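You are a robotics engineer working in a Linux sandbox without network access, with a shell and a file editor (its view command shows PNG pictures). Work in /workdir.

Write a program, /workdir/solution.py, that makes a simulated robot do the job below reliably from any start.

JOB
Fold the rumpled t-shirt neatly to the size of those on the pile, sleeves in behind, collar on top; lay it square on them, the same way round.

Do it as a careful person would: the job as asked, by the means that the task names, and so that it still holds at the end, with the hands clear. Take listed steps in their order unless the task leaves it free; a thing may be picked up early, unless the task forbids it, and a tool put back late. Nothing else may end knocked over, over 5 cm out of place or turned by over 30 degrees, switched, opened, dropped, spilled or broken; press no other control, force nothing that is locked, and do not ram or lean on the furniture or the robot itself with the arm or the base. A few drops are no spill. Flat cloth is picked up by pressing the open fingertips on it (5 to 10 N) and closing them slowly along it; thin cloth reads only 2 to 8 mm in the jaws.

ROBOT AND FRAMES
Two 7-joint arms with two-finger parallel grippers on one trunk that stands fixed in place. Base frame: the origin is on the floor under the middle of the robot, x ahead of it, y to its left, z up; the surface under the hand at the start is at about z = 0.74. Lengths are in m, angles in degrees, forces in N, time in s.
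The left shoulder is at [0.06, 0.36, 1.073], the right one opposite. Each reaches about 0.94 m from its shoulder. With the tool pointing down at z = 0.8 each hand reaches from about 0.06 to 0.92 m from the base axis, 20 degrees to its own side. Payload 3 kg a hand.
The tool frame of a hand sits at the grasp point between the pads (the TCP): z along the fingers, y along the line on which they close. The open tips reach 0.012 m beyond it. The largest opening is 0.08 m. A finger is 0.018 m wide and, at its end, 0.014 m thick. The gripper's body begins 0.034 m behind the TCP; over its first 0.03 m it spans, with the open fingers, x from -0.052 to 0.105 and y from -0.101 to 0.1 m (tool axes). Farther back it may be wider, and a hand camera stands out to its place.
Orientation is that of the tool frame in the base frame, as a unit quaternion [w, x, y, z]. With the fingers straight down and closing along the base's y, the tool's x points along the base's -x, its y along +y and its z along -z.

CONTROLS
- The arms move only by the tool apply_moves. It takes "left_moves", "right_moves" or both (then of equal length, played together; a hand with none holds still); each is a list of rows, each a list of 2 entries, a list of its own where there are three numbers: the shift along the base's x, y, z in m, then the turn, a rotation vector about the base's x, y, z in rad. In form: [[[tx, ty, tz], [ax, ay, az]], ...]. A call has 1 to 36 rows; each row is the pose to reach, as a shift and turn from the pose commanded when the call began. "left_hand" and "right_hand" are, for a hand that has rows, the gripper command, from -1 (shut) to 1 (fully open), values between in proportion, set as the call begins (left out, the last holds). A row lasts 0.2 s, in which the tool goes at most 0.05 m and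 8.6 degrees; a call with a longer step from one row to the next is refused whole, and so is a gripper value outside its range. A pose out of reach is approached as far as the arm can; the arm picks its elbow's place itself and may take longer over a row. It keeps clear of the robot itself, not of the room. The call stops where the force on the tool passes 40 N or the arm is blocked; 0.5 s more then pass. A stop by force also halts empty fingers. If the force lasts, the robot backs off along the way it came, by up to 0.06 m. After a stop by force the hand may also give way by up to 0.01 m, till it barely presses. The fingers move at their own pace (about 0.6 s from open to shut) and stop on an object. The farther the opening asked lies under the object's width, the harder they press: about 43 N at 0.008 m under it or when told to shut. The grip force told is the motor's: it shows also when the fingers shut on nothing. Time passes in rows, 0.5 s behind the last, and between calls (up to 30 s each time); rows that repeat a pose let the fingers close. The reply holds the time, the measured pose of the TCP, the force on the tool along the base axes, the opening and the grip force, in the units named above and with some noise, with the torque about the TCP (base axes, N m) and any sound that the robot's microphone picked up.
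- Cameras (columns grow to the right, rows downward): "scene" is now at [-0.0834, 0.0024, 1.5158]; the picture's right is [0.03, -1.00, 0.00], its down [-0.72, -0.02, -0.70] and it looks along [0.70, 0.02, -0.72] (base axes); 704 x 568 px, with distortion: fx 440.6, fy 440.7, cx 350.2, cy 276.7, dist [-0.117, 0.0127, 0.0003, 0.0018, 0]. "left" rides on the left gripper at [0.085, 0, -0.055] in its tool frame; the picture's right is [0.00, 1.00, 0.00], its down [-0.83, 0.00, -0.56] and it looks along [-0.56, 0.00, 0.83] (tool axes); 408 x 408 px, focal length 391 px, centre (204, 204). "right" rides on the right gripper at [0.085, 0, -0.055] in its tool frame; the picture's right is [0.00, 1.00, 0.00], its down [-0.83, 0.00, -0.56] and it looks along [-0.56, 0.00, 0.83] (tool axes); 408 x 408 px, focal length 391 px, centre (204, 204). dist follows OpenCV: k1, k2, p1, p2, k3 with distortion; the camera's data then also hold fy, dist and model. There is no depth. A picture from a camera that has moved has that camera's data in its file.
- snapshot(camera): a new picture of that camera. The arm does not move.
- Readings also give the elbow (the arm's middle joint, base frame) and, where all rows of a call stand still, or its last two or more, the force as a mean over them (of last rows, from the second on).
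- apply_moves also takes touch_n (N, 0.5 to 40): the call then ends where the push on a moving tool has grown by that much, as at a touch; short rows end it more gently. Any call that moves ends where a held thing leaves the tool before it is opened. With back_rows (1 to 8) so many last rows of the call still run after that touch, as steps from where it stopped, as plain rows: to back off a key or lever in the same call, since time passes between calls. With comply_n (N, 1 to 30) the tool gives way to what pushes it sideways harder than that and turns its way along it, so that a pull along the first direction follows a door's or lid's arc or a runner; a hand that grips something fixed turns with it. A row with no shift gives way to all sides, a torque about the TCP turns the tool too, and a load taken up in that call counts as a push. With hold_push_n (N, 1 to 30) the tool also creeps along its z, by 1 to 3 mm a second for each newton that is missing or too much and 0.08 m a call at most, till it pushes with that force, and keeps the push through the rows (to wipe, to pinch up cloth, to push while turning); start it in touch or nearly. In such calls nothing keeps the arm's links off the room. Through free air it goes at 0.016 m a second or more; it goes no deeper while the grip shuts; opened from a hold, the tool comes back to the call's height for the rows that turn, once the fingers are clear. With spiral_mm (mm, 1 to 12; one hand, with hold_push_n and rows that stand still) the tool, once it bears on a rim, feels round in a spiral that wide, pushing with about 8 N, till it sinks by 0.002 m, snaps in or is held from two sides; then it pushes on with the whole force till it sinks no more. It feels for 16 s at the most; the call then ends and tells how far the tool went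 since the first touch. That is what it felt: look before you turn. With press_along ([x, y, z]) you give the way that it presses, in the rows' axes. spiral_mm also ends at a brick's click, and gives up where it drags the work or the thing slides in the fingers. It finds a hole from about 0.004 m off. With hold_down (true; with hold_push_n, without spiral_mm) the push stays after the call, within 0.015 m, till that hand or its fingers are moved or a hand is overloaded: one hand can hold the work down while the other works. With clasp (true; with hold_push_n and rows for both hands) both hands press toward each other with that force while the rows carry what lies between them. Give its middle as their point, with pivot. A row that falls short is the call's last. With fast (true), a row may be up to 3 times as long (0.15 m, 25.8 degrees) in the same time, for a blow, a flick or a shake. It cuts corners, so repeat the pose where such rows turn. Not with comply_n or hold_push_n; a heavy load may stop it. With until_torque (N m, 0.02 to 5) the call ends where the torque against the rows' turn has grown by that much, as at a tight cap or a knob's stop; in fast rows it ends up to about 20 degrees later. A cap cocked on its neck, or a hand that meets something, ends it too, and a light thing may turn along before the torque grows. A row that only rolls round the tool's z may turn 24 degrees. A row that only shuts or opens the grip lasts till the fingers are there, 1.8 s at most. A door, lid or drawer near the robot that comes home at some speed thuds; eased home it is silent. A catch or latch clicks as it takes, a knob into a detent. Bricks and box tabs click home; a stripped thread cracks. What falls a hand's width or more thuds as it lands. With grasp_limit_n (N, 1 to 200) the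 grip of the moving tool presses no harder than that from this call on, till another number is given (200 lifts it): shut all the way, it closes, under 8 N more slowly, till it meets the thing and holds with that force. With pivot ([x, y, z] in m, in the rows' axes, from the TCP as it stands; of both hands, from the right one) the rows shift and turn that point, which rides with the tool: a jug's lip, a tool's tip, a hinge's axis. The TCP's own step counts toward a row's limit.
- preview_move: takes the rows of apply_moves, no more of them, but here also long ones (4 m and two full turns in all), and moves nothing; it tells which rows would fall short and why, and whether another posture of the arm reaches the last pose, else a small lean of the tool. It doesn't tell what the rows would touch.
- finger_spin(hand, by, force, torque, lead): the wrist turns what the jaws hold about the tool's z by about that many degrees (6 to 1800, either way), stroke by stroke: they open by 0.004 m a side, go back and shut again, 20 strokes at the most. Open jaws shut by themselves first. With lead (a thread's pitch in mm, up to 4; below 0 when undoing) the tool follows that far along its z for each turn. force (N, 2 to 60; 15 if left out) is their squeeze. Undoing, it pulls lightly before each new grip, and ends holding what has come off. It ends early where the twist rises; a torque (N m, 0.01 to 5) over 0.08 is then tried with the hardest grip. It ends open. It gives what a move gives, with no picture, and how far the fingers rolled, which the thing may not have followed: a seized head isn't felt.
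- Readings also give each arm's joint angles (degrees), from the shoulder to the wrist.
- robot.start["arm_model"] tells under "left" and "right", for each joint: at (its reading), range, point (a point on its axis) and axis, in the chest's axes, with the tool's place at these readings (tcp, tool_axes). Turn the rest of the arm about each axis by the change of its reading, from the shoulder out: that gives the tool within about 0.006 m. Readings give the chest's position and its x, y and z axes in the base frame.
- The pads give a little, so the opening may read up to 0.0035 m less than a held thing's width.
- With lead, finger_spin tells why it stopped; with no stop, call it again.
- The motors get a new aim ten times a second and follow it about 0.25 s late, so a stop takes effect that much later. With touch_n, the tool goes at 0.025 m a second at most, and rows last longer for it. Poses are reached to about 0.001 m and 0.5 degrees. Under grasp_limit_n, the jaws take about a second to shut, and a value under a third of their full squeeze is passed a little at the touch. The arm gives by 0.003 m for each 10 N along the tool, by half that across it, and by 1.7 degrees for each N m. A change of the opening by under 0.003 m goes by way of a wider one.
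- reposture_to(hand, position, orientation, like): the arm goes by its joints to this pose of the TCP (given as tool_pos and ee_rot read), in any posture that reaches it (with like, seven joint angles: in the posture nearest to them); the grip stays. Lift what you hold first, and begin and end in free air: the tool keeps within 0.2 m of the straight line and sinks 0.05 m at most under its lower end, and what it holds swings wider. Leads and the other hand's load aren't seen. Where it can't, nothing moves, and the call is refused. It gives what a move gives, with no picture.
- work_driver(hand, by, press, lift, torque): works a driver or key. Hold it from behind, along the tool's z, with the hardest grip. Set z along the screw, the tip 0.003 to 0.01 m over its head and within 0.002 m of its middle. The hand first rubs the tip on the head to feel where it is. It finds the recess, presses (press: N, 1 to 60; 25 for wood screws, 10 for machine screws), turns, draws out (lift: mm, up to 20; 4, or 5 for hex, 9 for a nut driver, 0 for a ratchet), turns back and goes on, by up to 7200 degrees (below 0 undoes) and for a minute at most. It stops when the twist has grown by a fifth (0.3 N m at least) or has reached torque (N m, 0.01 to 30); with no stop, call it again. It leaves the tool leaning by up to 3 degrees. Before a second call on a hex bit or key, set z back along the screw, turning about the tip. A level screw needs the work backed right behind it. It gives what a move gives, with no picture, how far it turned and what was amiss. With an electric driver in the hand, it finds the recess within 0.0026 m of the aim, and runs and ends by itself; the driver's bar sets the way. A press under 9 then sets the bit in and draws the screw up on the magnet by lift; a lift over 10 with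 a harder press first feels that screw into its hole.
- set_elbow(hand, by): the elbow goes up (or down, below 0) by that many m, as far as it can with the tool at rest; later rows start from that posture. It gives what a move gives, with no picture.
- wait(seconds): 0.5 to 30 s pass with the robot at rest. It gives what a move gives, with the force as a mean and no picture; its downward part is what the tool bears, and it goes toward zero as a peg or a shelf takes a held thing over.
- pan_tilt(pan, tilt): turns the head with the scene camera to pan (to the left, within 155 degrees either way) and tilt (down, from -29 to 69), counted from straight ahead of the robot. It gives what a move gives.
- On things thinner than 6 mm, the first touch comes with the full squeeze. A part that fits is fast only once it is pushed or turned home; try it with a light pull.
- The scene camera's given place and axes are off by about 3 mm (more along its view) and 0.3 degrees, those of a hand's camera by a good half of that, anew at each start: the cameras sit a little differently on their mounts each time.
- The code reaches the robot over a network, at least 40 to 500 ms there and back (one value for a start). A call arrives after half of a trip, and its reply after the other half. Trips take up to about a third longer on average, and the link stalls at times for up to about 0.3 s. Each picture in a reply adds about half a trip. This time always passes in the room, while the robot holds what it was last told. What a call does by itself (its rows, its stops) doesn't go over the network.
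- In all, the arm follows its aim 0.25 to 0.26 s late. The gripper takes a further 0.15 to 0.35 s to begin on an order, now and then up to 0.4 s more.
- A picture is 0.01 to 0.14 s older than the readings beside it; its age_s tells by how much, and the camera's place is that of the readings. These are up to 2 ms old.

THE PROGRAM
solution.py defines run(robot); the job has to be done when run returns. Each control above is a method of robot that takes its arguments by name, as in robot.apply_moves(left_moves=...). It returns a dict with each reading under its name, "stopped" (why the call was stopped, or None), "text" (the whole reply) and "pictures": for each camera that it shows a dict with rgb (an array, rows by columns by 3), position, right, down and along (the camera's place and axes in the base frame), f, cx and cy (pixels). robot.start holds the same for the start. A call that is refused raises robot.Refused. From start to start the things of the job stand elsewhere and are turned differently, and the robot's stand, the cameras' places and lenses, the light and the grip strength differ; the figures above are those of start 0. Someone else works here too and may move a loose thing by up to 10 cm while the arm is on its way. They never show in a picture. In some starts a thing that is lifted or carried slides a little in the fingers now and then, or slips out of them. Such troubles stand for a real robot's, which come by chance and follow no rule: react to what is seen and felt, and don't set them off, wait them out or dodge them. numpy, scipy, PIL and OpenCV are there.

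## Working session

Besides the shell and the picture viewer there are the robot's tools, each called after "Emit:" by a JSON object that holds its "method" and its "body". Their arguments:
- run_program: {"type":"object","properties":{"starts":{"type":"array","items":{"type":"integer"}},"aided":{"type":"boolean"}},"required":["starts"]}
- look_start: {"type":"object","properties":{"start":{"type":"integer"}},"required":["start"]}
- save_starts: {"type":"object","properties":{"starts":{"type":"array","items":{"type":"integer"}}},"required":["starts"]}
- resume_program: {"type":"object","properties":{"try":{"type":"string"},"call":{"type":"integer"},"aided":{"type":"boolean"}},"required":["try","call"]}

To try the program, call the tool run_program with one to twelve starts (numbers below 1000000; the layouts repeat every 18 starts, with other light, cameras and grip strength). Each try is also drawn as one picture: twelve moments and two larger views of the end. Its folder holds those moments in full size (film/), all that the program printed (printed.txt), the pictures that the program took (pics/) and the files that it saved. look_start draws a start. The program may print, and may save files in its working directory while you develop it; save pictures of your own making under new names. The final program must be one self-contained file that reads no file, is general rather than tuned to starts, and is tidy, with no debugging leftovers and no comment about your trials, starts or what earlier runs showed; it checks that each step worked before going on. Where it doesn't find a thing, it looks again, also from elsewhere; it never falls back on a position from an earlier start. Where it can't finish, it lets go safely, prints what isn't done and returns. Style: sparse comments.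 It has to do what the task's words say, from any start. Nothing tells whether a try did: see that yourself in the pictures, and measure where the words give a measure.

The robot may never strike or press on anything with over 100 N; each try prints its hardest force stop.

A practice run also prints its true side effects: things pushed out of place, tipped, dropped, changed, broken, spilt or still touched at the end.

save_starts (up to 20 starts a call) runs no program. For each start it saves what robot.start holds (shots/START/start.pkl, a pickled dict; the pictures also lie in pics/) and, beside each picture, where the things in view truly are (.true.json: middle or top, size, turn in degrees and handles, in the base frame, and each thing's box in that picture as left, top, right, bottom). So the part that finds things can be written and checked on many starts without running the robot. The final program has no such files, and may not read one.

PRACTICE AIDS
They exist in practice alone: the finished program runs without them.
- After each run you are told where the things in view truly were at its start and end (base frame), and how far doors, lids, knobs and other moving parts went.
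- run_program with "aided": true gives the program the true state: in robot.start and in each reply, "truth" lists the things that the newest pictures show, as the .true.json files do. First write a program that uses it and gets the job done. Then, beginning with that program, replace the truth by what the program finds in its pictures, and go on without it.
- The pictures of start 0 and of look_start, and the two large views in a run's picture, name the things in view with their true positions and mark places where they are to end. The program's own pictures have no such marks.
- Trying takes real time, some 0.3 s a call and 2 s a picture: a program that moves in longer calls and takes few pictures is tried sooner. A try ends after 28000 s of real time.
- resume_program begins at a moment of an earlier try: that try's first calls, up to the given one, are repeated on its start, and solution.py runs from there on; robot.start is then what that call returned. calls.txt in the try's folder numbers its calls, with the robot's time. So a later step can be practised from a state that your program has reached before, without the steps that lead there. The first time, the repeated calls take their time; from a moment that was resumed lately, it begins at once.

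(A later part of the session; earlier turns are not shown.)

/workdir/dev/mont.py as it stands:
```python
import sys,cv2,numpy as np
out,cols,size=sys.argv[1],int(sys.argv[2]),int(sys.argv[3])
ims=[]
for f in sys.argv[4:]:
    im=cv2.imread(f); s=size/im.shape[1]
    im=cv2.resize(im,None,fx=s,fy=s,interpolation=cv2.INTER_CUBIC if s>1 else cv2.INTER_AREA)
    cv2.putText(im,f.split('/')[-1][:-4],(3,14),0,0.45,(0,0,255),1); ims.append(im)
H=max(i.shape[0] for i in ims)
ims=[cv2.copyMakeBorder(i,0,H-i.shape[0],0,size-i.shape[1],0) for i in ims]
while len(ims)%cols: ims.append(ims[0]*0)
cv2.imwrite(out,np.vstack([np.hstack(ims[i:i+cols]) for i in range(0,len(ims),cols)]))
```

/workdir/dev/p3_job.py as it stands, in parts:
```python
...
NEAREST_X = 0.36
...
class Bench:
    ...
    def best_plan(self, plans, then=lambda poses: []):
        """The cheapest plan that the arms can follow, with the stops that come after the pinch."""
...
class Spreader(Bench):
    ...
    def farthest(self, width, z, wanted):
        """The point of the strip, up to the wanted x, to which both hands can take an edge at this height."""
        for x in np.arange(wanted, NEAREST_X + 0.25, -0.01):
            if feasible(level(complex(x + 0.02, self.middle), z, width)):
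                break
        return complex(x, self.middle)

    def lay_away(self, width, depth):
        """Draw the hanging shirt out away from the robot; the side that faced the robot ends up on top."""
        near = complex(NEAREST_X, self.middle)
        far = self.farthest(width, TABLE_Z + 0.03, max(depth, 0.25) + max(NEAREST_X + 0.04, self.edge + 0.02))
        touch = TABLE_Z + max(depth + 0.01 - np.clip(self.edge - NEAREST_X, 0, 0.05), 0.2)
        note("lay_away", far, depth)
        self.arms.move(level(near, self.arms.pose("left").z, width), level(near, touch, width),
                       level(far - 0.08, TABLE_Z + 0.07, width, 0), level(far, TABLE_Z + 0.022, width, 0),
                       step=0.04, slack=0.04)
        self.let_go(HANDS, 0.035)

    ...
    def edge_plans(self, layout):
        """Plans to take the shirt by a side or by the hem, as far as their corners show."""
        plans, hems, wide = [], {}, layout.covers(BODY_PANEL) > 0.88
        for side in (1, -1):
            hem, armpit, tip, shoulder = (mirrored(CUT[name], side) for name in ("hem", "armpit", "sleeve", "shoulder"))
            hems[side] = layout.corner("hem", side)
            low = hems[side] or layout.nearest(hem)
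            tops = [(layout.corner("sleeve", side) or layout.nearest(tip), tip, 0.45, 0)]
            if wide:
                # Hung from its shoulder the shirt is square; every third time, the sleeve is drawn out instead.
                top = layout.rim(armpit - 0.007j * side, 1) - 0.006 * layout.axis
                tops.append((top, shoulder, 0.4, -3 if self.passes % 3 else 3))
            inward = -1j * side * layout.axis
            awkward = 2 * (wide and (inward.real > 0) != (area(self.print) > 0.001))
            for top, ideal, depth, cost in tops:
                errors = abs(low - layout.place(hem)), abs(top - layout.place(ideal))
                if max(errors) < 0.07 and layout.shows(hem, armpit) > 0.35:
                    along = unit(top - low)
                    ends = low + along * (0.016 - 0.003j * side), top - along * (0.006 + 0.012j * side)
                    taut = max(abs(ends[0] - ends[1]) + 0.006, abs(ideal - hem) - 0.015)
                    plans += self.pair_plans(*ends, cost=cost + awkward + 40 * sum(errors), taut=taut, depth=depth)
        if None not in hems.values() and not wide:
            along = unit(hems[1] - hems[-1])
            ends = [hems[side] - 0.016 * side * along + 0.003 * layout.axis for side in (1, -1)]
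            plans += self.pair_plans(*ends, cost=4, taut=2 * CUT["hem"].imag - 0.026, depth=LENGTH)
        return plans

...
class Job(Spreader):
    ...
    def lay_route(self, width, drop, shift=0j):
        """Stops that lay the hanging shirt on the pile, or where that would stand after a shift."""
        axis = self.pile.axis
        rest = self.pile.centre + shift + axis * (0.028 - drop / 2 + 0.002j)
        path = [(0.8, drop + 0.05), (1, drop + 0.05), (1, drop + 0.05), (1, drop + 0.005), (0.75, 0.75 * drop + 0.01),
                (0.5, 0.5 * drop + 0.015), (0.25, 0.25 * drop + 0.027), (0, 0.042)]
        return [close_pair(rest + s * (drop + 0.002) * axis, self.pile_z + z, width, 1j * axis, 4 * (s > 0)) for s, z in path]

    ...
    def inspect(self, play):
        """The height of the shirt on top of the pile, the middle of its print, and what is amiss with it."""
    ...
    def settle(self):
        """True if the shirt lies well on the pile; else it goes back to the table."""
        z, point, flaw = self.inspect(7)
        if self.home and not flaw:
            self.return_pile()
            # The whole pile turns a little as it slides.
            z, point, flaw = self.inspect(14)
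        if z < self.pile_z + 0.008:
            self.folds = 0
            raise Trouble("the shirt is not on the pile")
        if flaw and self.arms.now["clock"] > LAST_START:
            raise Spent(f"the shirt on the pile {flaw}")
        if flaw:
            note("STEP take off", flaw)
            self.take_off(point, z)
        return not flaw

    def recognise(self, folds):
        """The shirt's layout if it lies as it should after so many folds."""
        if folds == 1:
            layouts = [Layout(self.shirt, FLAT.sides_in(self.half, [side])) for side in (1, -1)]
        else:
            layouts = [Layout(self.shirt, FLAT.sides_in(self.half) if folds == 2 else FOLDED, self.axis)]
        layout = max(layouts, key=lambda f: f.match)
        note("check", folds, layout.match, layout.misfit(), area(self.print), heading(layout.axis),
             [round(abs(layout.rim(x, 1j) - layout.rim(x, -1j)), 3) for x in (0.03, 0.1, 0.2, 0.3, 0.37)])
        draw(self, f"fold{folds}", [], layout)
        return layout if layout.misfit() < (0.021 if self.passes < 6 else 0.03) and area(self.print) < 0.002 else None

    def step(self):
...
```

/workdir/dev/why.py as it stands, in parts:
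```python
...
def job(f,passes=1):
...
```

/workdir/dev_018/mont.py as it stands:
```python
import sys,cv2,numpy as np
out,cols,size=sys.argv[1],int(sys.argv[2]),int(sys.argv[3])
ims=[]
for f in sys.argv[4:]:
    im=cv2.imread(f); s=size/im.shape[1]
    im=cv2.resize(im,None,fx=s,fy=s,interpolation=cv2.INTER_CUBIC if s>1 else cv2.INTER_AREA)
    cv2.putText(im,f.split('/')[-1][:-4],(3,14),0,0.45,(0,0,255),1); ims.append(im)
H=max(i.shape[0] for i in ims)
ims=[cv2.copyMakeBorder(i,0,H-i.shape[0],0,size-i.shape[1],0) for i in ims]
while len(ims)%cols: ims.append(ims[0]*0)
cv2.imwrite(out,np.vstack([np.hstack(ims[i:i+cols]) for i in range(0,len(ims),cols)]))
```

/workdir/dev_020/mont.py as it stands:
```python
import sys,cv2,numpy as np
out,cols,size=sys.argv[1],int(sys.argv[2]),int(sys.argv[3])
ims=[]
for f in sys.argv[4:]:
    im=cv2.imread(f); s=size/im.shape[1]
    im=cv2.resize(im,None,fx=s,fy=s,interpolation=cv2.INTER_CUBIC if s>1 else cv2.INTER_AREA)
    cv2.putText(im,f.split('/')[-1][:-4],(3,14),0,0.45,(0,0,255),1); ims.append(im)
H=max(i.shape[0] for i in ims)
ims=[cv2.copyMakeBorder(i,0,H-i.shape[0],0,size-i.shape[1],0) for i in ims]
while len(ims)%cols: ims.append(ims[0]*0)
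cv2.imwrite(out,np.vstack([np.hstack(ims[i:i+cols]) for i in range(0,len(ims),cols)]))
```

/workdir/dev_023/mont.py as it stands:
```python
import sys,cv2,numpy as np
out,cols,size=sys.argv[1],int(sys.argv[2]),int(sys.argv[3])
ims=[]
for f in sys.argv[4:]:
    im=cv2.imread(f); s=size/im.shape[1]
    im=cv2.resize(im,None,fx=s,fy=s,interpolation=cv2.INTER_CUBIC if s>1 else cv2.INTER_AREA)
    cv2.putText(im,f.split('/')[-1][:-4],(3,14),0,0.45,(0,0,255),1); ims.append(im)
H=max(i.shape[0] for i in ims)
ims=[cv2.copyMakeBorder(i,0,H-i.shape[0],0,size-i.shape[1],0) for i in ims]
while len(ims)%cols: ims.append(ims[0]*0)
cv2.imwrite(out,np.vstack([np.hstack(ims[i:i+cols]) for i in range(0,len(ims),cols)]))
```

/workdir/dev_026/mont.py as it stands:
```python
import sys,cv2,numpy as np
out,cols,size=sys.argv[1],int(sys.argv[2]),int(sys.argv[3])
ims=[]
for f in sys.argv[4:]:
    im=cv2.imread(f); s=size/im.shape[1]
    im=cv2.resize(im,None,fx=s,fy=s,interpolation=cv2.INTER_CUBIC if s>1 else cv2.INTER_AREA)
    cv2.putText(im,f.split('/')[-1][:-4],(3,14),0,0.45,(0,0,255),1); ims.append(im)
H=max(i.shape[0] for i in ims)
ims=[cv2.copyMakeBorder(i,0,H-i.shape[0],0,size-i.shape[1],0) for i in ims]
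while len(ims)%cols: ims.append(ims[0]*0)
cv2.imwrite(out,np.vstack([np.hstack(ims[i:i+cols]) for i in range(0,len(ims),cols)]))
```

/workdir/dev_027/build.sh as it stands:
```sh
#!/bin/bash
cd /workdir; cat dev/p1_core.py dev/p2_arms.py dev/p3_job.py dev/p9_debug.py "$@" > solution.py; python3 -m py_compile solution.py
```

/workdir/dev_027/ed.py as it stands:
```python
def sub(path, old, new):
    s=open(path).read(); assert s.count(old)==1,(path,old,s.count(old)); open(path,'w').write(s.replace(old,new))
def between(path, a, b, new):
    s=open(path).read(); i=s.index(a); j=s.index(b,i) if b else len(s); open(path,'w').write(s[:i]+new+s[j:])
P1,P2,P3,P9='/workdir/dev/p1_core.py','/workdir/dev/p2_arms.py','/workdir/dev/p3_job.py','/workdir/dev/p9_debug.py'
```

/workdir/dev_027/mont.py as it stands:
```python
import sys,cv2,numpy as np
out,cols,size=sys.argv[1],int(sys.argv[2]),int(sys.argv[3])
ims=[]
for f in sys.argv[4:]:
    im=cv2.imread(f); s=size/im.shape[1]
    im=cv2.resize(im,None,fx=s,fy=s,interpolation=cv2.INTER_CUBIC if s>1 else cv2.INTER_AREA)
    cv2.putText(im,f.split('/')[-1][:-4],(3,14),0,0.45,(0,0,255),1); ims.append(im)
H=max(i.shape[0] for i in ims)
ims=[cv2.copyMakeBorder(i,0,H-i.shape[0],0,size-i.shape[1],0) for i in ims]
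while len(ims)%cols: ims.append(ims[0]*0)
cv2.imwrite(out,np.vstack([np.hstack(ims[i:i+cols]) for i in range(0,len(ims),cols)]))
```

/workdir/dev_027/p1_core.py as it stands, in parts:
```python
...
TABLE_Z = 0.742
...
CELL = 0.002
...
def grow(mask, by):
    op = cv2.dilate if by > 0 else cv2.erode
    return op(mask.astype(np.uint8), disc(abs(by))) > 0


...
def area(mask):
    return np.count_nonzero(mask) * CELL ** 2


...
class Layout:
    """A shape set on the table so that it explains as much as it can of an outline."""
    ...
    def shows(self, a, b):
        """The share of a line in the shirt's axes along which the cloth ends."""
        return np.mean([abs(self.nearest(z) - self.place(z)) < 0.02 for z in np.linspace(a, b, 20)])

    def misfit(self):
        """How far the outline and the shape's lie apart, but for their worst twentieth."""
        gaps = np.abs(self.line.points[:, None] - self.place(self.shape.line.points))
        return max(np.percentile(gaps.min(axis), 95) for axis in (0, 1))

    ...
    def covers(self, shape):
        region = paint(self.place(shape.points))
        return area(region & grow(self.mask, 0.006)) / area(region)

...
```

View /tmp/m.png

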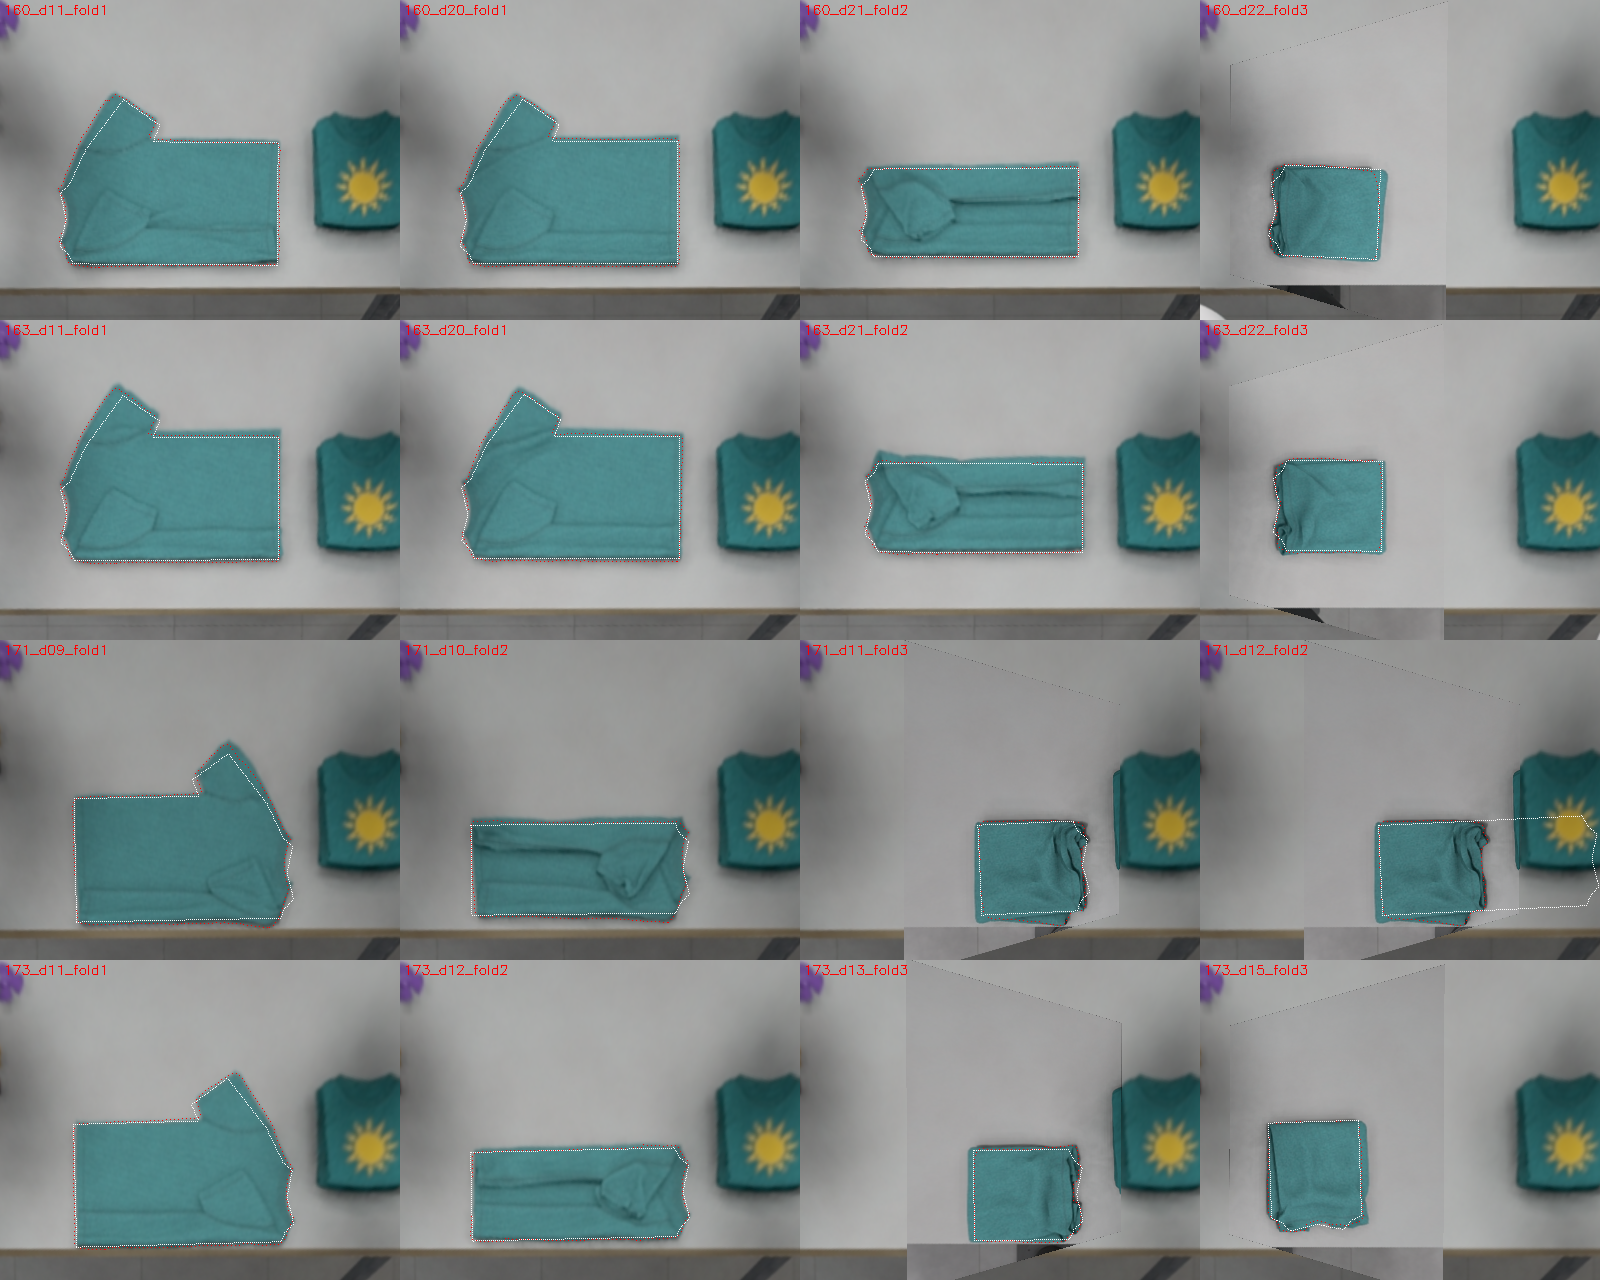

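```bash
cd /workdir; grep -H "^check 1" runs/02[0-9]_start*/log.txt | sort -k4 -n | tail -14 | cut -c6-; sed -n '/^GRIP/,/^FINAL/p' runs/029_start173/log.txt | cut -c1-250 | sed 's/e=\[[^]]*\]//g' | head -8;  sed -n '/^GRIP/,/^FINAL/p' runs/029_start168/log.txt | cut -c1-250 | sed 's/e=\[[^]]*\]//g' | head -6; grep -vE '^\[|^posture|^drift|^draw' runs/029_start164/log.txt | cut -c1-150; files=""; for x in $(ls runs/029_start164/d*_{survey,tip}.png | sort -V | head -15) ; do files="$files $x"; done; python3 dev/mont.py /tmp/m.png 5 360 $files runs/029_start{173,168,170,156,169}/d*laid*.png
```

```text
024_start114/log.txt:check 1 0.934 0.02 0.0 89.978 [0.251,0.253,0.253,0.331,0.287]
029_start160/log.txt:check 1 0.924 0.02 0.0 90.052 [0.255,0.255,0.257,0.331,0.291]
027_start161/log.txt:check 1 0.925 0.021 0.0 90.588 [0.249,0.244,0.227,0.287,0.223]
027_start179/log.txt:check 1 0.932 0.021 0.0 90.232 [0.253,0.255,0.255,0.335,0.291]
020_start99/log.txt:check 1 0.94 0.022 0.0 -89.04 [0.253,0.247,0.249,0.323,0.297]
023_start109/log.txt:check 1 0.934 0.022 0.0 -89.247 [0.249,0.247,0.253,0.335,0.293]
023_start117/log.txt:check 1 0.923 0.023 0.0 -90.707 [0.253,0.255,0.257,0.333,0.299]
027_start215/log.txt:check 1 0.918 0.023 0.0 -89.406 [0.253,0.255,0.259,0.329,0.297]
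029_start160/log.txt:check 1 0.936 0.023 0.0 89.646 [0.245,0.247,0.251,0.331,0.299]
029_start163/log.txt:check 1 0.926 0.023 0.0 90.265 [0.253,0.255,0.255,0.337,0.297]
027_start197/log.txt:check 1 0.924 0.024 0.0 -90.387 [0.257,0.255,0.255,0.329,0.299]
027_start161/log.txt:check 1 0.866 0.033 0.0 91.735 [0.243,0.235,0.233,0.325,0.195]
025_start110/log.txt:check 1 0.895 0.044 0.0 -90.621 [0.237,0.301,0.255,0.339,0.267]
027_start215/log.txt:check 1 0.474 0.172 0.0 79.498 [0.135,0.119,0.145,0.129,0.0]
GRIP 9.2 7.3
[183] apply t=344.1 real=42   l:[0.512, 0.07, 1.01] w=9.0 F=[1.4, -1.1, -0.8]  r:[0.526, -0.061, 1.008] w=7.2 F=[0.9, 0.1, -1.9] 
[185] apply t=350.6 real=79   l:[0.541, -0.246, 0.821] w=8.4 F=[0.3, -0.5, 0.8]  r:[0.548, -0.375, 0.817] w=7.2 F=[0.4, 1.6, 0.7] 
[187] apply t=357.3 real=62   l:[0.541, -0.245, 0.821] w=28.6 F=[-0.4, 0.3, -0.4]  r:[0.547, -0.376, 0.817] w=28.3 F=[0.3, -0.1, 0.1] 
[188] apply t=359.5 real=17   l:[0.504, -0.249, 0.89] w=28.6 F=[-0.2, -0.5, 0.0]  r:[0.511, -0.377, 0.889] w=28.3 F=[0.1, 0.2, 0.6] 
[189] apply t=362.8 real=1   l:[0.635, 0.15, 1.138] w=42.2 F=[-1.6, -1.1, -0.2]  r:[0.636, -0.369, 1.142] w=42.2 F=[1.0, -0.3, -0.4] 
posture left [0.0,1.0,1.0,-1.0,-0.0,-0.0,2.0]
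posture right [-8.0,0.0,7.0,-1.0,-0.0,0.0,-1.0]
GRIP 7.1 7.8
[138] apply t=221.1 real=39   l:[0.436, 0.062, 1.008] w=7.0 F=[-1.0, 0.0, -0.2]  r:[0.439, -0.066, 1.008] w=7.5 F=[0.0, 0.7, -0.9] 
[140] apply t=226.8 real=88   l:[0.402, -0.262, 0.819] w=7.0 F=[0.6, -1.5, 0.6]  r:[0.404, -0.391, 0.816] w=7.6 F=[-0.1, 0.3, 0.3] 
[142] apply t=232.8 real=71   l:[0.402, -0.262, 0.818] w=28.0 F=[0.8, 0.7, 0.3]  r:[0.404, -0.391, 0.816] w=28.3 F=[0.1, 0.3, 0.4] 
[143] apply t=234.6 real=14   l:[0.366, -0.264, 0.888] w=28.0 F=[-0.3, -0.4, 0.1]  r:[0.368, -0.392, 0.887] w=28.6 F=[0.0, -0.1, -0.7] 
[144] apply t=238.3 real=2   l:[0.479, 0.303, 1.139] w=42.1 F=[0.2, -1.3, 0.1]  r:[0.48, -0.217, 1.14] w=42.5 F=[0.4, -0.8, 0.0] 
pile 0.776 (0.617-0.281j) 1.322 0.175 0.215 (0.576-0.282j) 0.006 (-0.006+0.007j) 0.394 0.089 317.703 2.179
layout 0.219 0.208 0.197 0.0 0.0
STEP ends
REPINCH [left] [0.762] [0.1]
TROUBLE the trailing tip is out of reach 
layout 0.343 0.242 0.242 0.0 0.0
STEP ends
hang 0.56 0.522 False
hanging 0.306 0.006
lay_away (0.72+0.089j) 0.306
layout 0.797 0.694 0.719 0.0 0.006
STEP ends
hang 0.56 0.522 False
hanging 0.272 0.0
lay_away (0.686+0.089j) 0.272
layout 0.788 0.648 0.68 0.0 0.0
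STEP ends
hang 0.56 0.513 False
hanging 0.284 0.0
lay_away (0.698+0.089j) 0.284
layout 0.778 0.607 0.638 0.0 0.0
STEP edge 1.425 0.306 0.45
hang 0.306 0.304 True
hanging 0.452 0.005
lay_away (0.824+0.089j) 0.45
layout 0.913 0.863 0.898 0.0 0.006
STEP ends
preview refused [[left,(0.625-0.135j),-15.892,0j]]
TROUBLE the cloth slipped out of a hand 
layout 0.327 0.453 0.541 0.0 0.005
STEP ends
hang 0.56 0.493 False
hanging 0.328 0.001
lay_away (0.742+0.089j) 0.328
```

View /tmp/m.png

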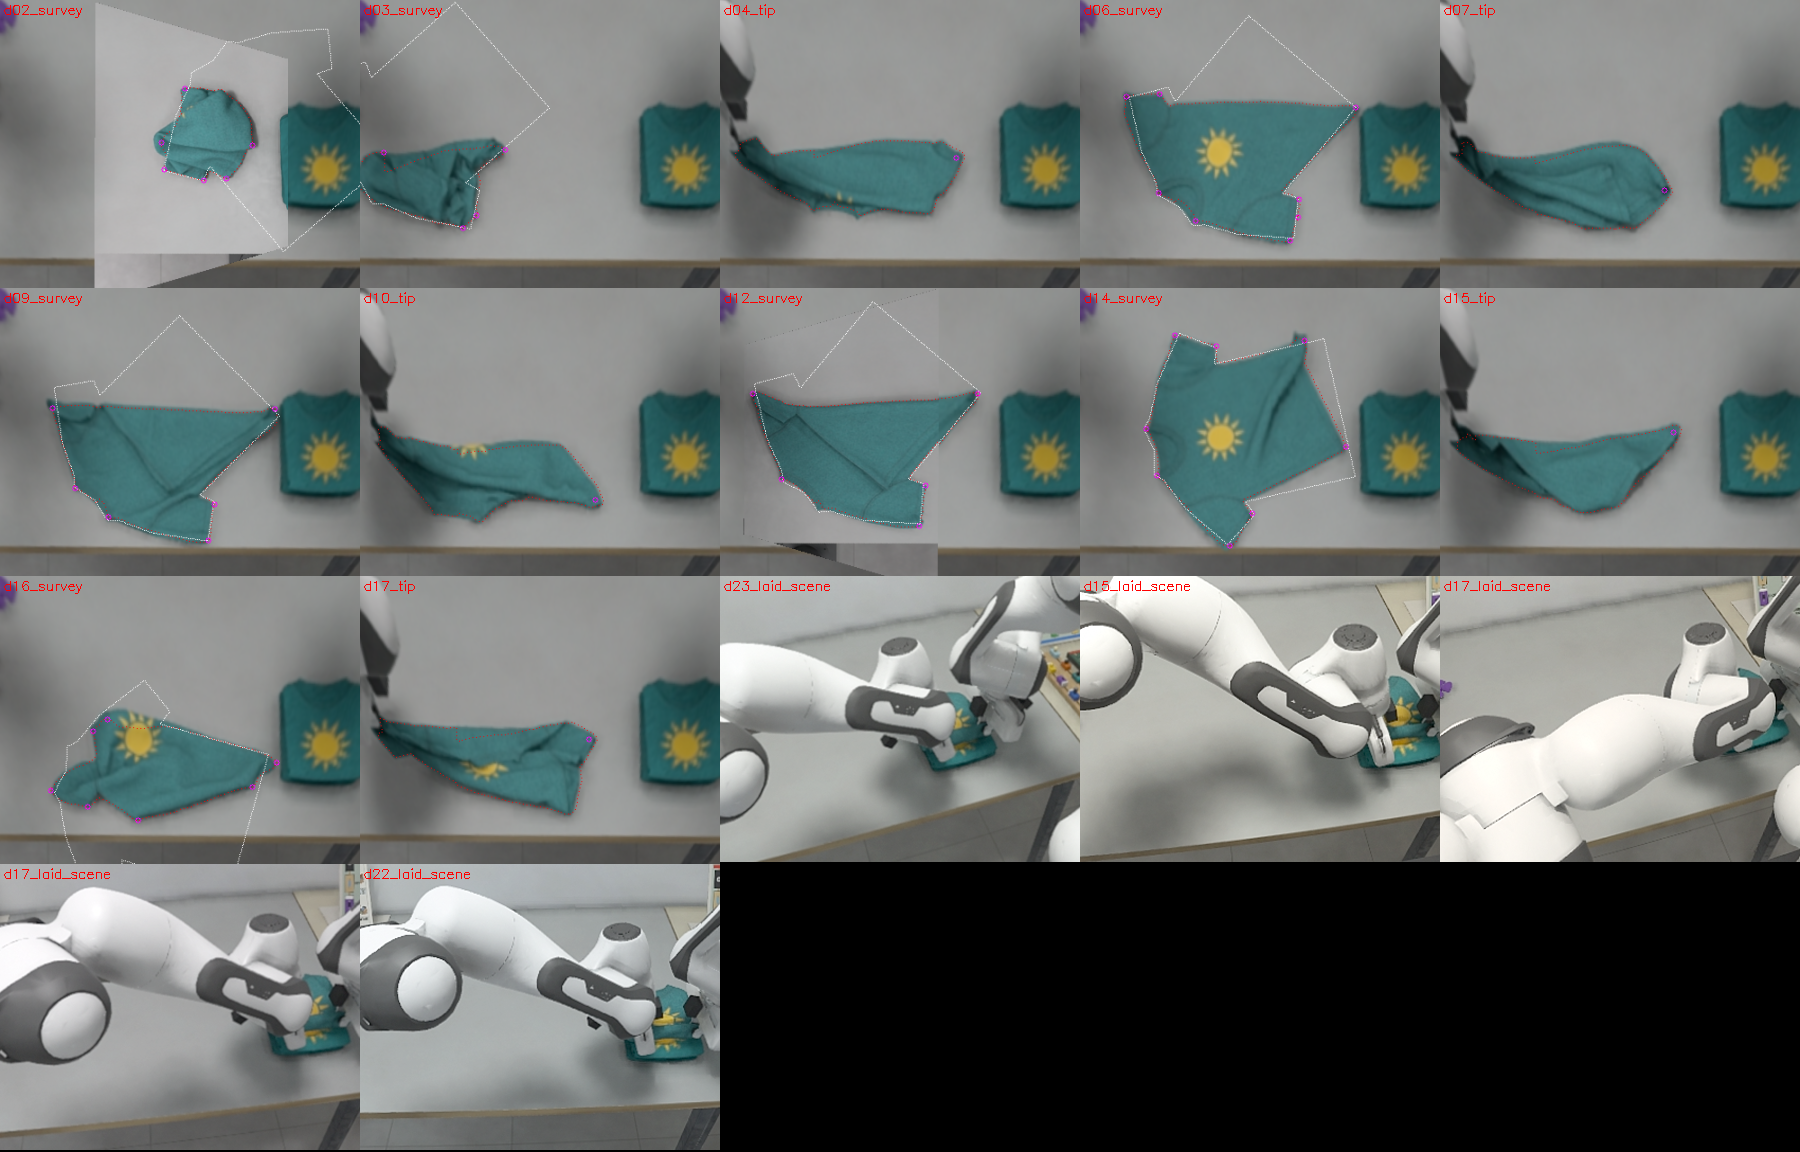

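```bash
cd /workdir; python3 dev/why.py runs/029_start164/d{06,09,14}_survey.npz; echo; for d in runs/02[3679]_start*; do awk -v d=$d '/^layout/{s=$2} /^draw.*survey/{n=$2} /^STEP ends/{if(s>0.55) printf "%s/d%02d_survey.npz\n", d, n}' $d/log.txt; done | grep -v start143 > /tmp/missed.txt; wc -l /tmp/missed.txt; python3 dev/mont.py /tmp/m.png 6 300 $(for f in $(cat /tmp/missed.txt); do s=${f##*start}; n=/tmp/${s%%/*}_$(basename $f .npz | cut -d_ -f1).png; cp ${f%.npz}.png $n; echo $n; done)
```

```text
d06_survey.npz score 0.80 cover 0.72 head 139
   pair (0.722-0.166j) (0.449-0.021j) depth 0.45 0 0 99
   side 1 hem (0.734-0.176j) err 0.001 tip err 0.011 shows 1.00
   side -1 hem (0.938+0.062j) err 0.192 tip err 0.006 shows 0.10
d09_survey.npz score 0.79 cover 0.68 head 135
   pair (0.677-0.168j) (0.422-0.019j) depth 0.45 0 0 99
   side 1 hem (0.689-0.184j) err 0.006 tip err 0.003 shows 1.00
   side -1 hem (0.911+0.038j) err 0.209 tip err 0.043 shows 0.00
d14_survey.npz score 0.91 cover 0.90 head 103
   pair (0.851-0.048j) (0.856+0.22j) depth 0.45 0 0 99
   pair (0.846-0.049j) (0.76+0.248j) depth 0.4 0 0 99
   side 1 hem (0.554-0.175j) err 0.063 tip err 0.006 shows 0.30
   side -1 hem (0.86-0.105j) err 0.042 tip err 0.010 shows 0.90

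16 /tmp/missed.txt
```

View /tmp/m.png

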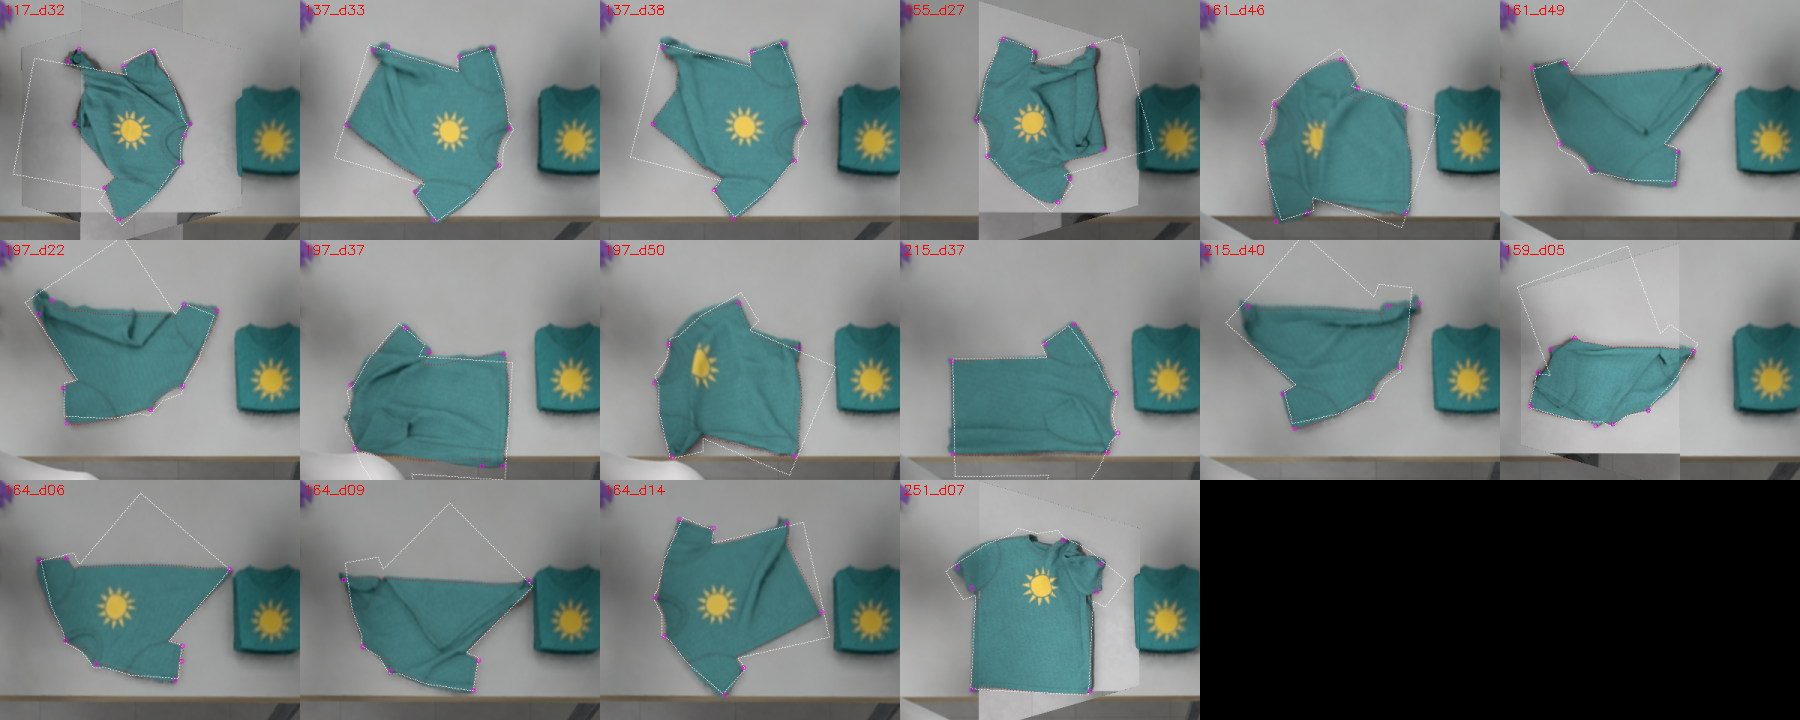

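```bash
cd /workdir; cp -r dev dev_029; cat > /tmp/e.py <<'EOF'
import sys; sys.path.insert(0,'/workdir/dev')
from ed import *
sub(P3,'''            awkward = 2 * (wide and (inward.real > 0) != (area(self.print) > 0.001))
''','''            shown = layout.shows(hem, armpit)
            awkward = 2 * (wide and (inward.real > 0) != (area(self.print) > 0.001)) + 6 * (shown <= 0.35)
''')
sub(P3,"if max(errors) < 0.07 and layout.shows(hem, armpit) > 0.35:","if max(errors) < 0.07 and shown > 0.2:")
sub(P3,'''        near = complex(NEAREST_X, self.middle)
        far = self.farthest(width, TABLE_Z + 0.03, max(depth, 0.25) + max(NEAREST_X + 0.04, self.edge + 0.02))
''','''        off_pile = 1j * max(width / 2 - 0.24, 0)
        near = complex(NEAREST_X, self.middle) + off_pile
        far = self.farthest(width, TABLE_Z + 0.03, max(depth, 0.25) + max(NEAREST_X + 0.04, self.edge + 0.02)) + off_pile
''')
sub(P3,'''        return layout if layout.misfit() < (0.021 if self.passes < 6 else 0.03) and area(self.print) < 0.002 else None
''','''        limit = 0.03 if self.passes >= 6 else 0.027 if folds == 1 else 0.021
        return layout if layout.misfit() < limit and area(self.print) < 0.002 else None
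''')
sub(P3,"(0.028 - drop / 2 + 0.002j)","(0.025 - drop / 2 + 0.002j)")
sub(P3,"(0.25, 0.25 * drop + 0.027), (0, 0.042)]","(0.25, 0.25 * drop + 0.026), (0, 0.04)]")
sub(P3,"self.inspect(7)","self.inspect(8)")
sub(P1,"grow(self.mask, 0.006)) / area(region)","grow(self.mask, 0.006)) / max(area(region), CELL ** 2)")
EOF
python3 /tmp/e.py; dev/build.sh; python3 dev/why.py runs/029_start251/d07_survey.npz runs/029_start164/d14_survey.npz runs/023_start137/d3{3,8}_survey.npz runs/027_start161/d49_survey.npz; grep -vE '^\[|^posture|^drift' runs/029_start251/log.txt | cut -c1-170 | sed -n '14,34p'; python3 - <<'EOF'
import sys; sys.path.insert(0,'/workdir/dev'); sys.argv=['x']
from why import *
for n in ('06','09'):
  for k in (0,5,10):
    j=job(f'/workdir/runs/029_start164/d{n}_survey.npz'); j.shirt=np.roll(j.shirt,k,1); j.print=np.roll(j.print,k,1)
    p=j.best_plan(j.edge_plans(S.Layout(j.shirt))); print(n,k*2,p and round(p['cost'],1))
EOF
python3 dev/mont.py /tmp/m.png 6 300 runs/029_start251/d*_survey.png runs/029_start269/d*_survey.png
```

```text
d07_survey.npz score 0.94 cover 0.97 head -3
   pair (0.375+0.434j) (0.741+0.42j) depth None 0 0 99
   pair (0.375+0.495j) (0.676+0.522j) depth 0.45 0 0 99
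   side 1 hem (0.36+0.5j) err 0.004 tip err 0.034 shows 1.00
   side -1 hem (0.344+0.186j) err 0.012 tip err 0.072 shows 1.00
d14_survey.npz score 0.91 cover 0.90 head 103
   pair (0.599-0.126j) (0.413+0.106j) depth 0.45 576 434 9.0
   pair (0.604-0.124j) (0.492+0.185j) depth 0.4 576 492 6.4
   pair (0.851-0.048j) (0.856+0.22j) depth 0.45 0 0 99
   pair (0.846-0.049j) (0.76+0.248j) depth 0.4 0 0 99
   side 1 hem (0.554-0.175j) err 0.063 tip err 0.006 shows 0.30
   side -1 hem (0.86-0.105j) err 0.042 tip err 0.010 shows 0.90
d33_survey.npz score 0.82 cover 0.89 head -107
   pair (0.84+0.031j) (0.836-0.266j) depth 0.45 0 0 99
   pair (0.835+0.032j) (0.734-0.288j) depth 0.4 0 0 99
   side 1 hem (0.858+0.058j) err 0.018 tip err 0.009 shows 1.00
   side -1 hem (0.557+0.148j) err 0.086 tip err 0.010 shows 0.25
d38_survey.npz score 0.88 cover 0.82 head -105
   pair (0.847+0.057j) (0.847-0.244j) depth 0.45 0 0 99
   side 1 hem (0.862+0.081j) err 0.014 tip err 0.011 shows 1.00
   side -1 hem (0.558+0.161j) err 0.104 tip err 0.006 shows 0.25
d49_survey.npz score 0.85 cover 0.70 head 142
   pair (0.721+0.112j) (0.442+0.233j) depth 0.45 24 0 99
   side 1 hem (0.733+0.096j) err 0.007 tip err 0.006 shows 1.00
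   side -1 hem (0.928+0.343j) err 0.201 tip err 0.005 shows 0.10
lay_toward (0.37+0.341j) (0.765+0.341j) 0.435
layout 0.936 0.882 0.973 0.0 0.005
draw 7 survey after call 65
crease? 1 True 0.005 0.395 0.563 (0.359+0.496j)
crease? -1 False -0.001 0.405 0.256 (0.354+0.181j)
STEP ends
draw 8 tip after call 79
hang 0.56 0.475 False
hanging 0.236 0.0
lay_away (0.65+0.341j) 0.236
layout 0.623 0.518 0.562 0.0 0.0
draw 10 survey after call 98
STEP edge 1.937 0.306 0.45
hang 0.306 0.306 True
hanging 0.484 0.0
lay_toward (0.37+0.341j) (0.77+0.341j) 0.45
layout 0.932 0.89 0.937 0.0 0.005
draw 12 survey after call 117
crease? 1 False 0.038 0.355 0.998 None
crease? -1 True 0.003 0.4 0.977 None
STEP edge -1.365 0.37 0.4
06 0 None
06 10 2.5
06 20 1.9
09 0 None
09 10 2.4
09 20 1.7
```

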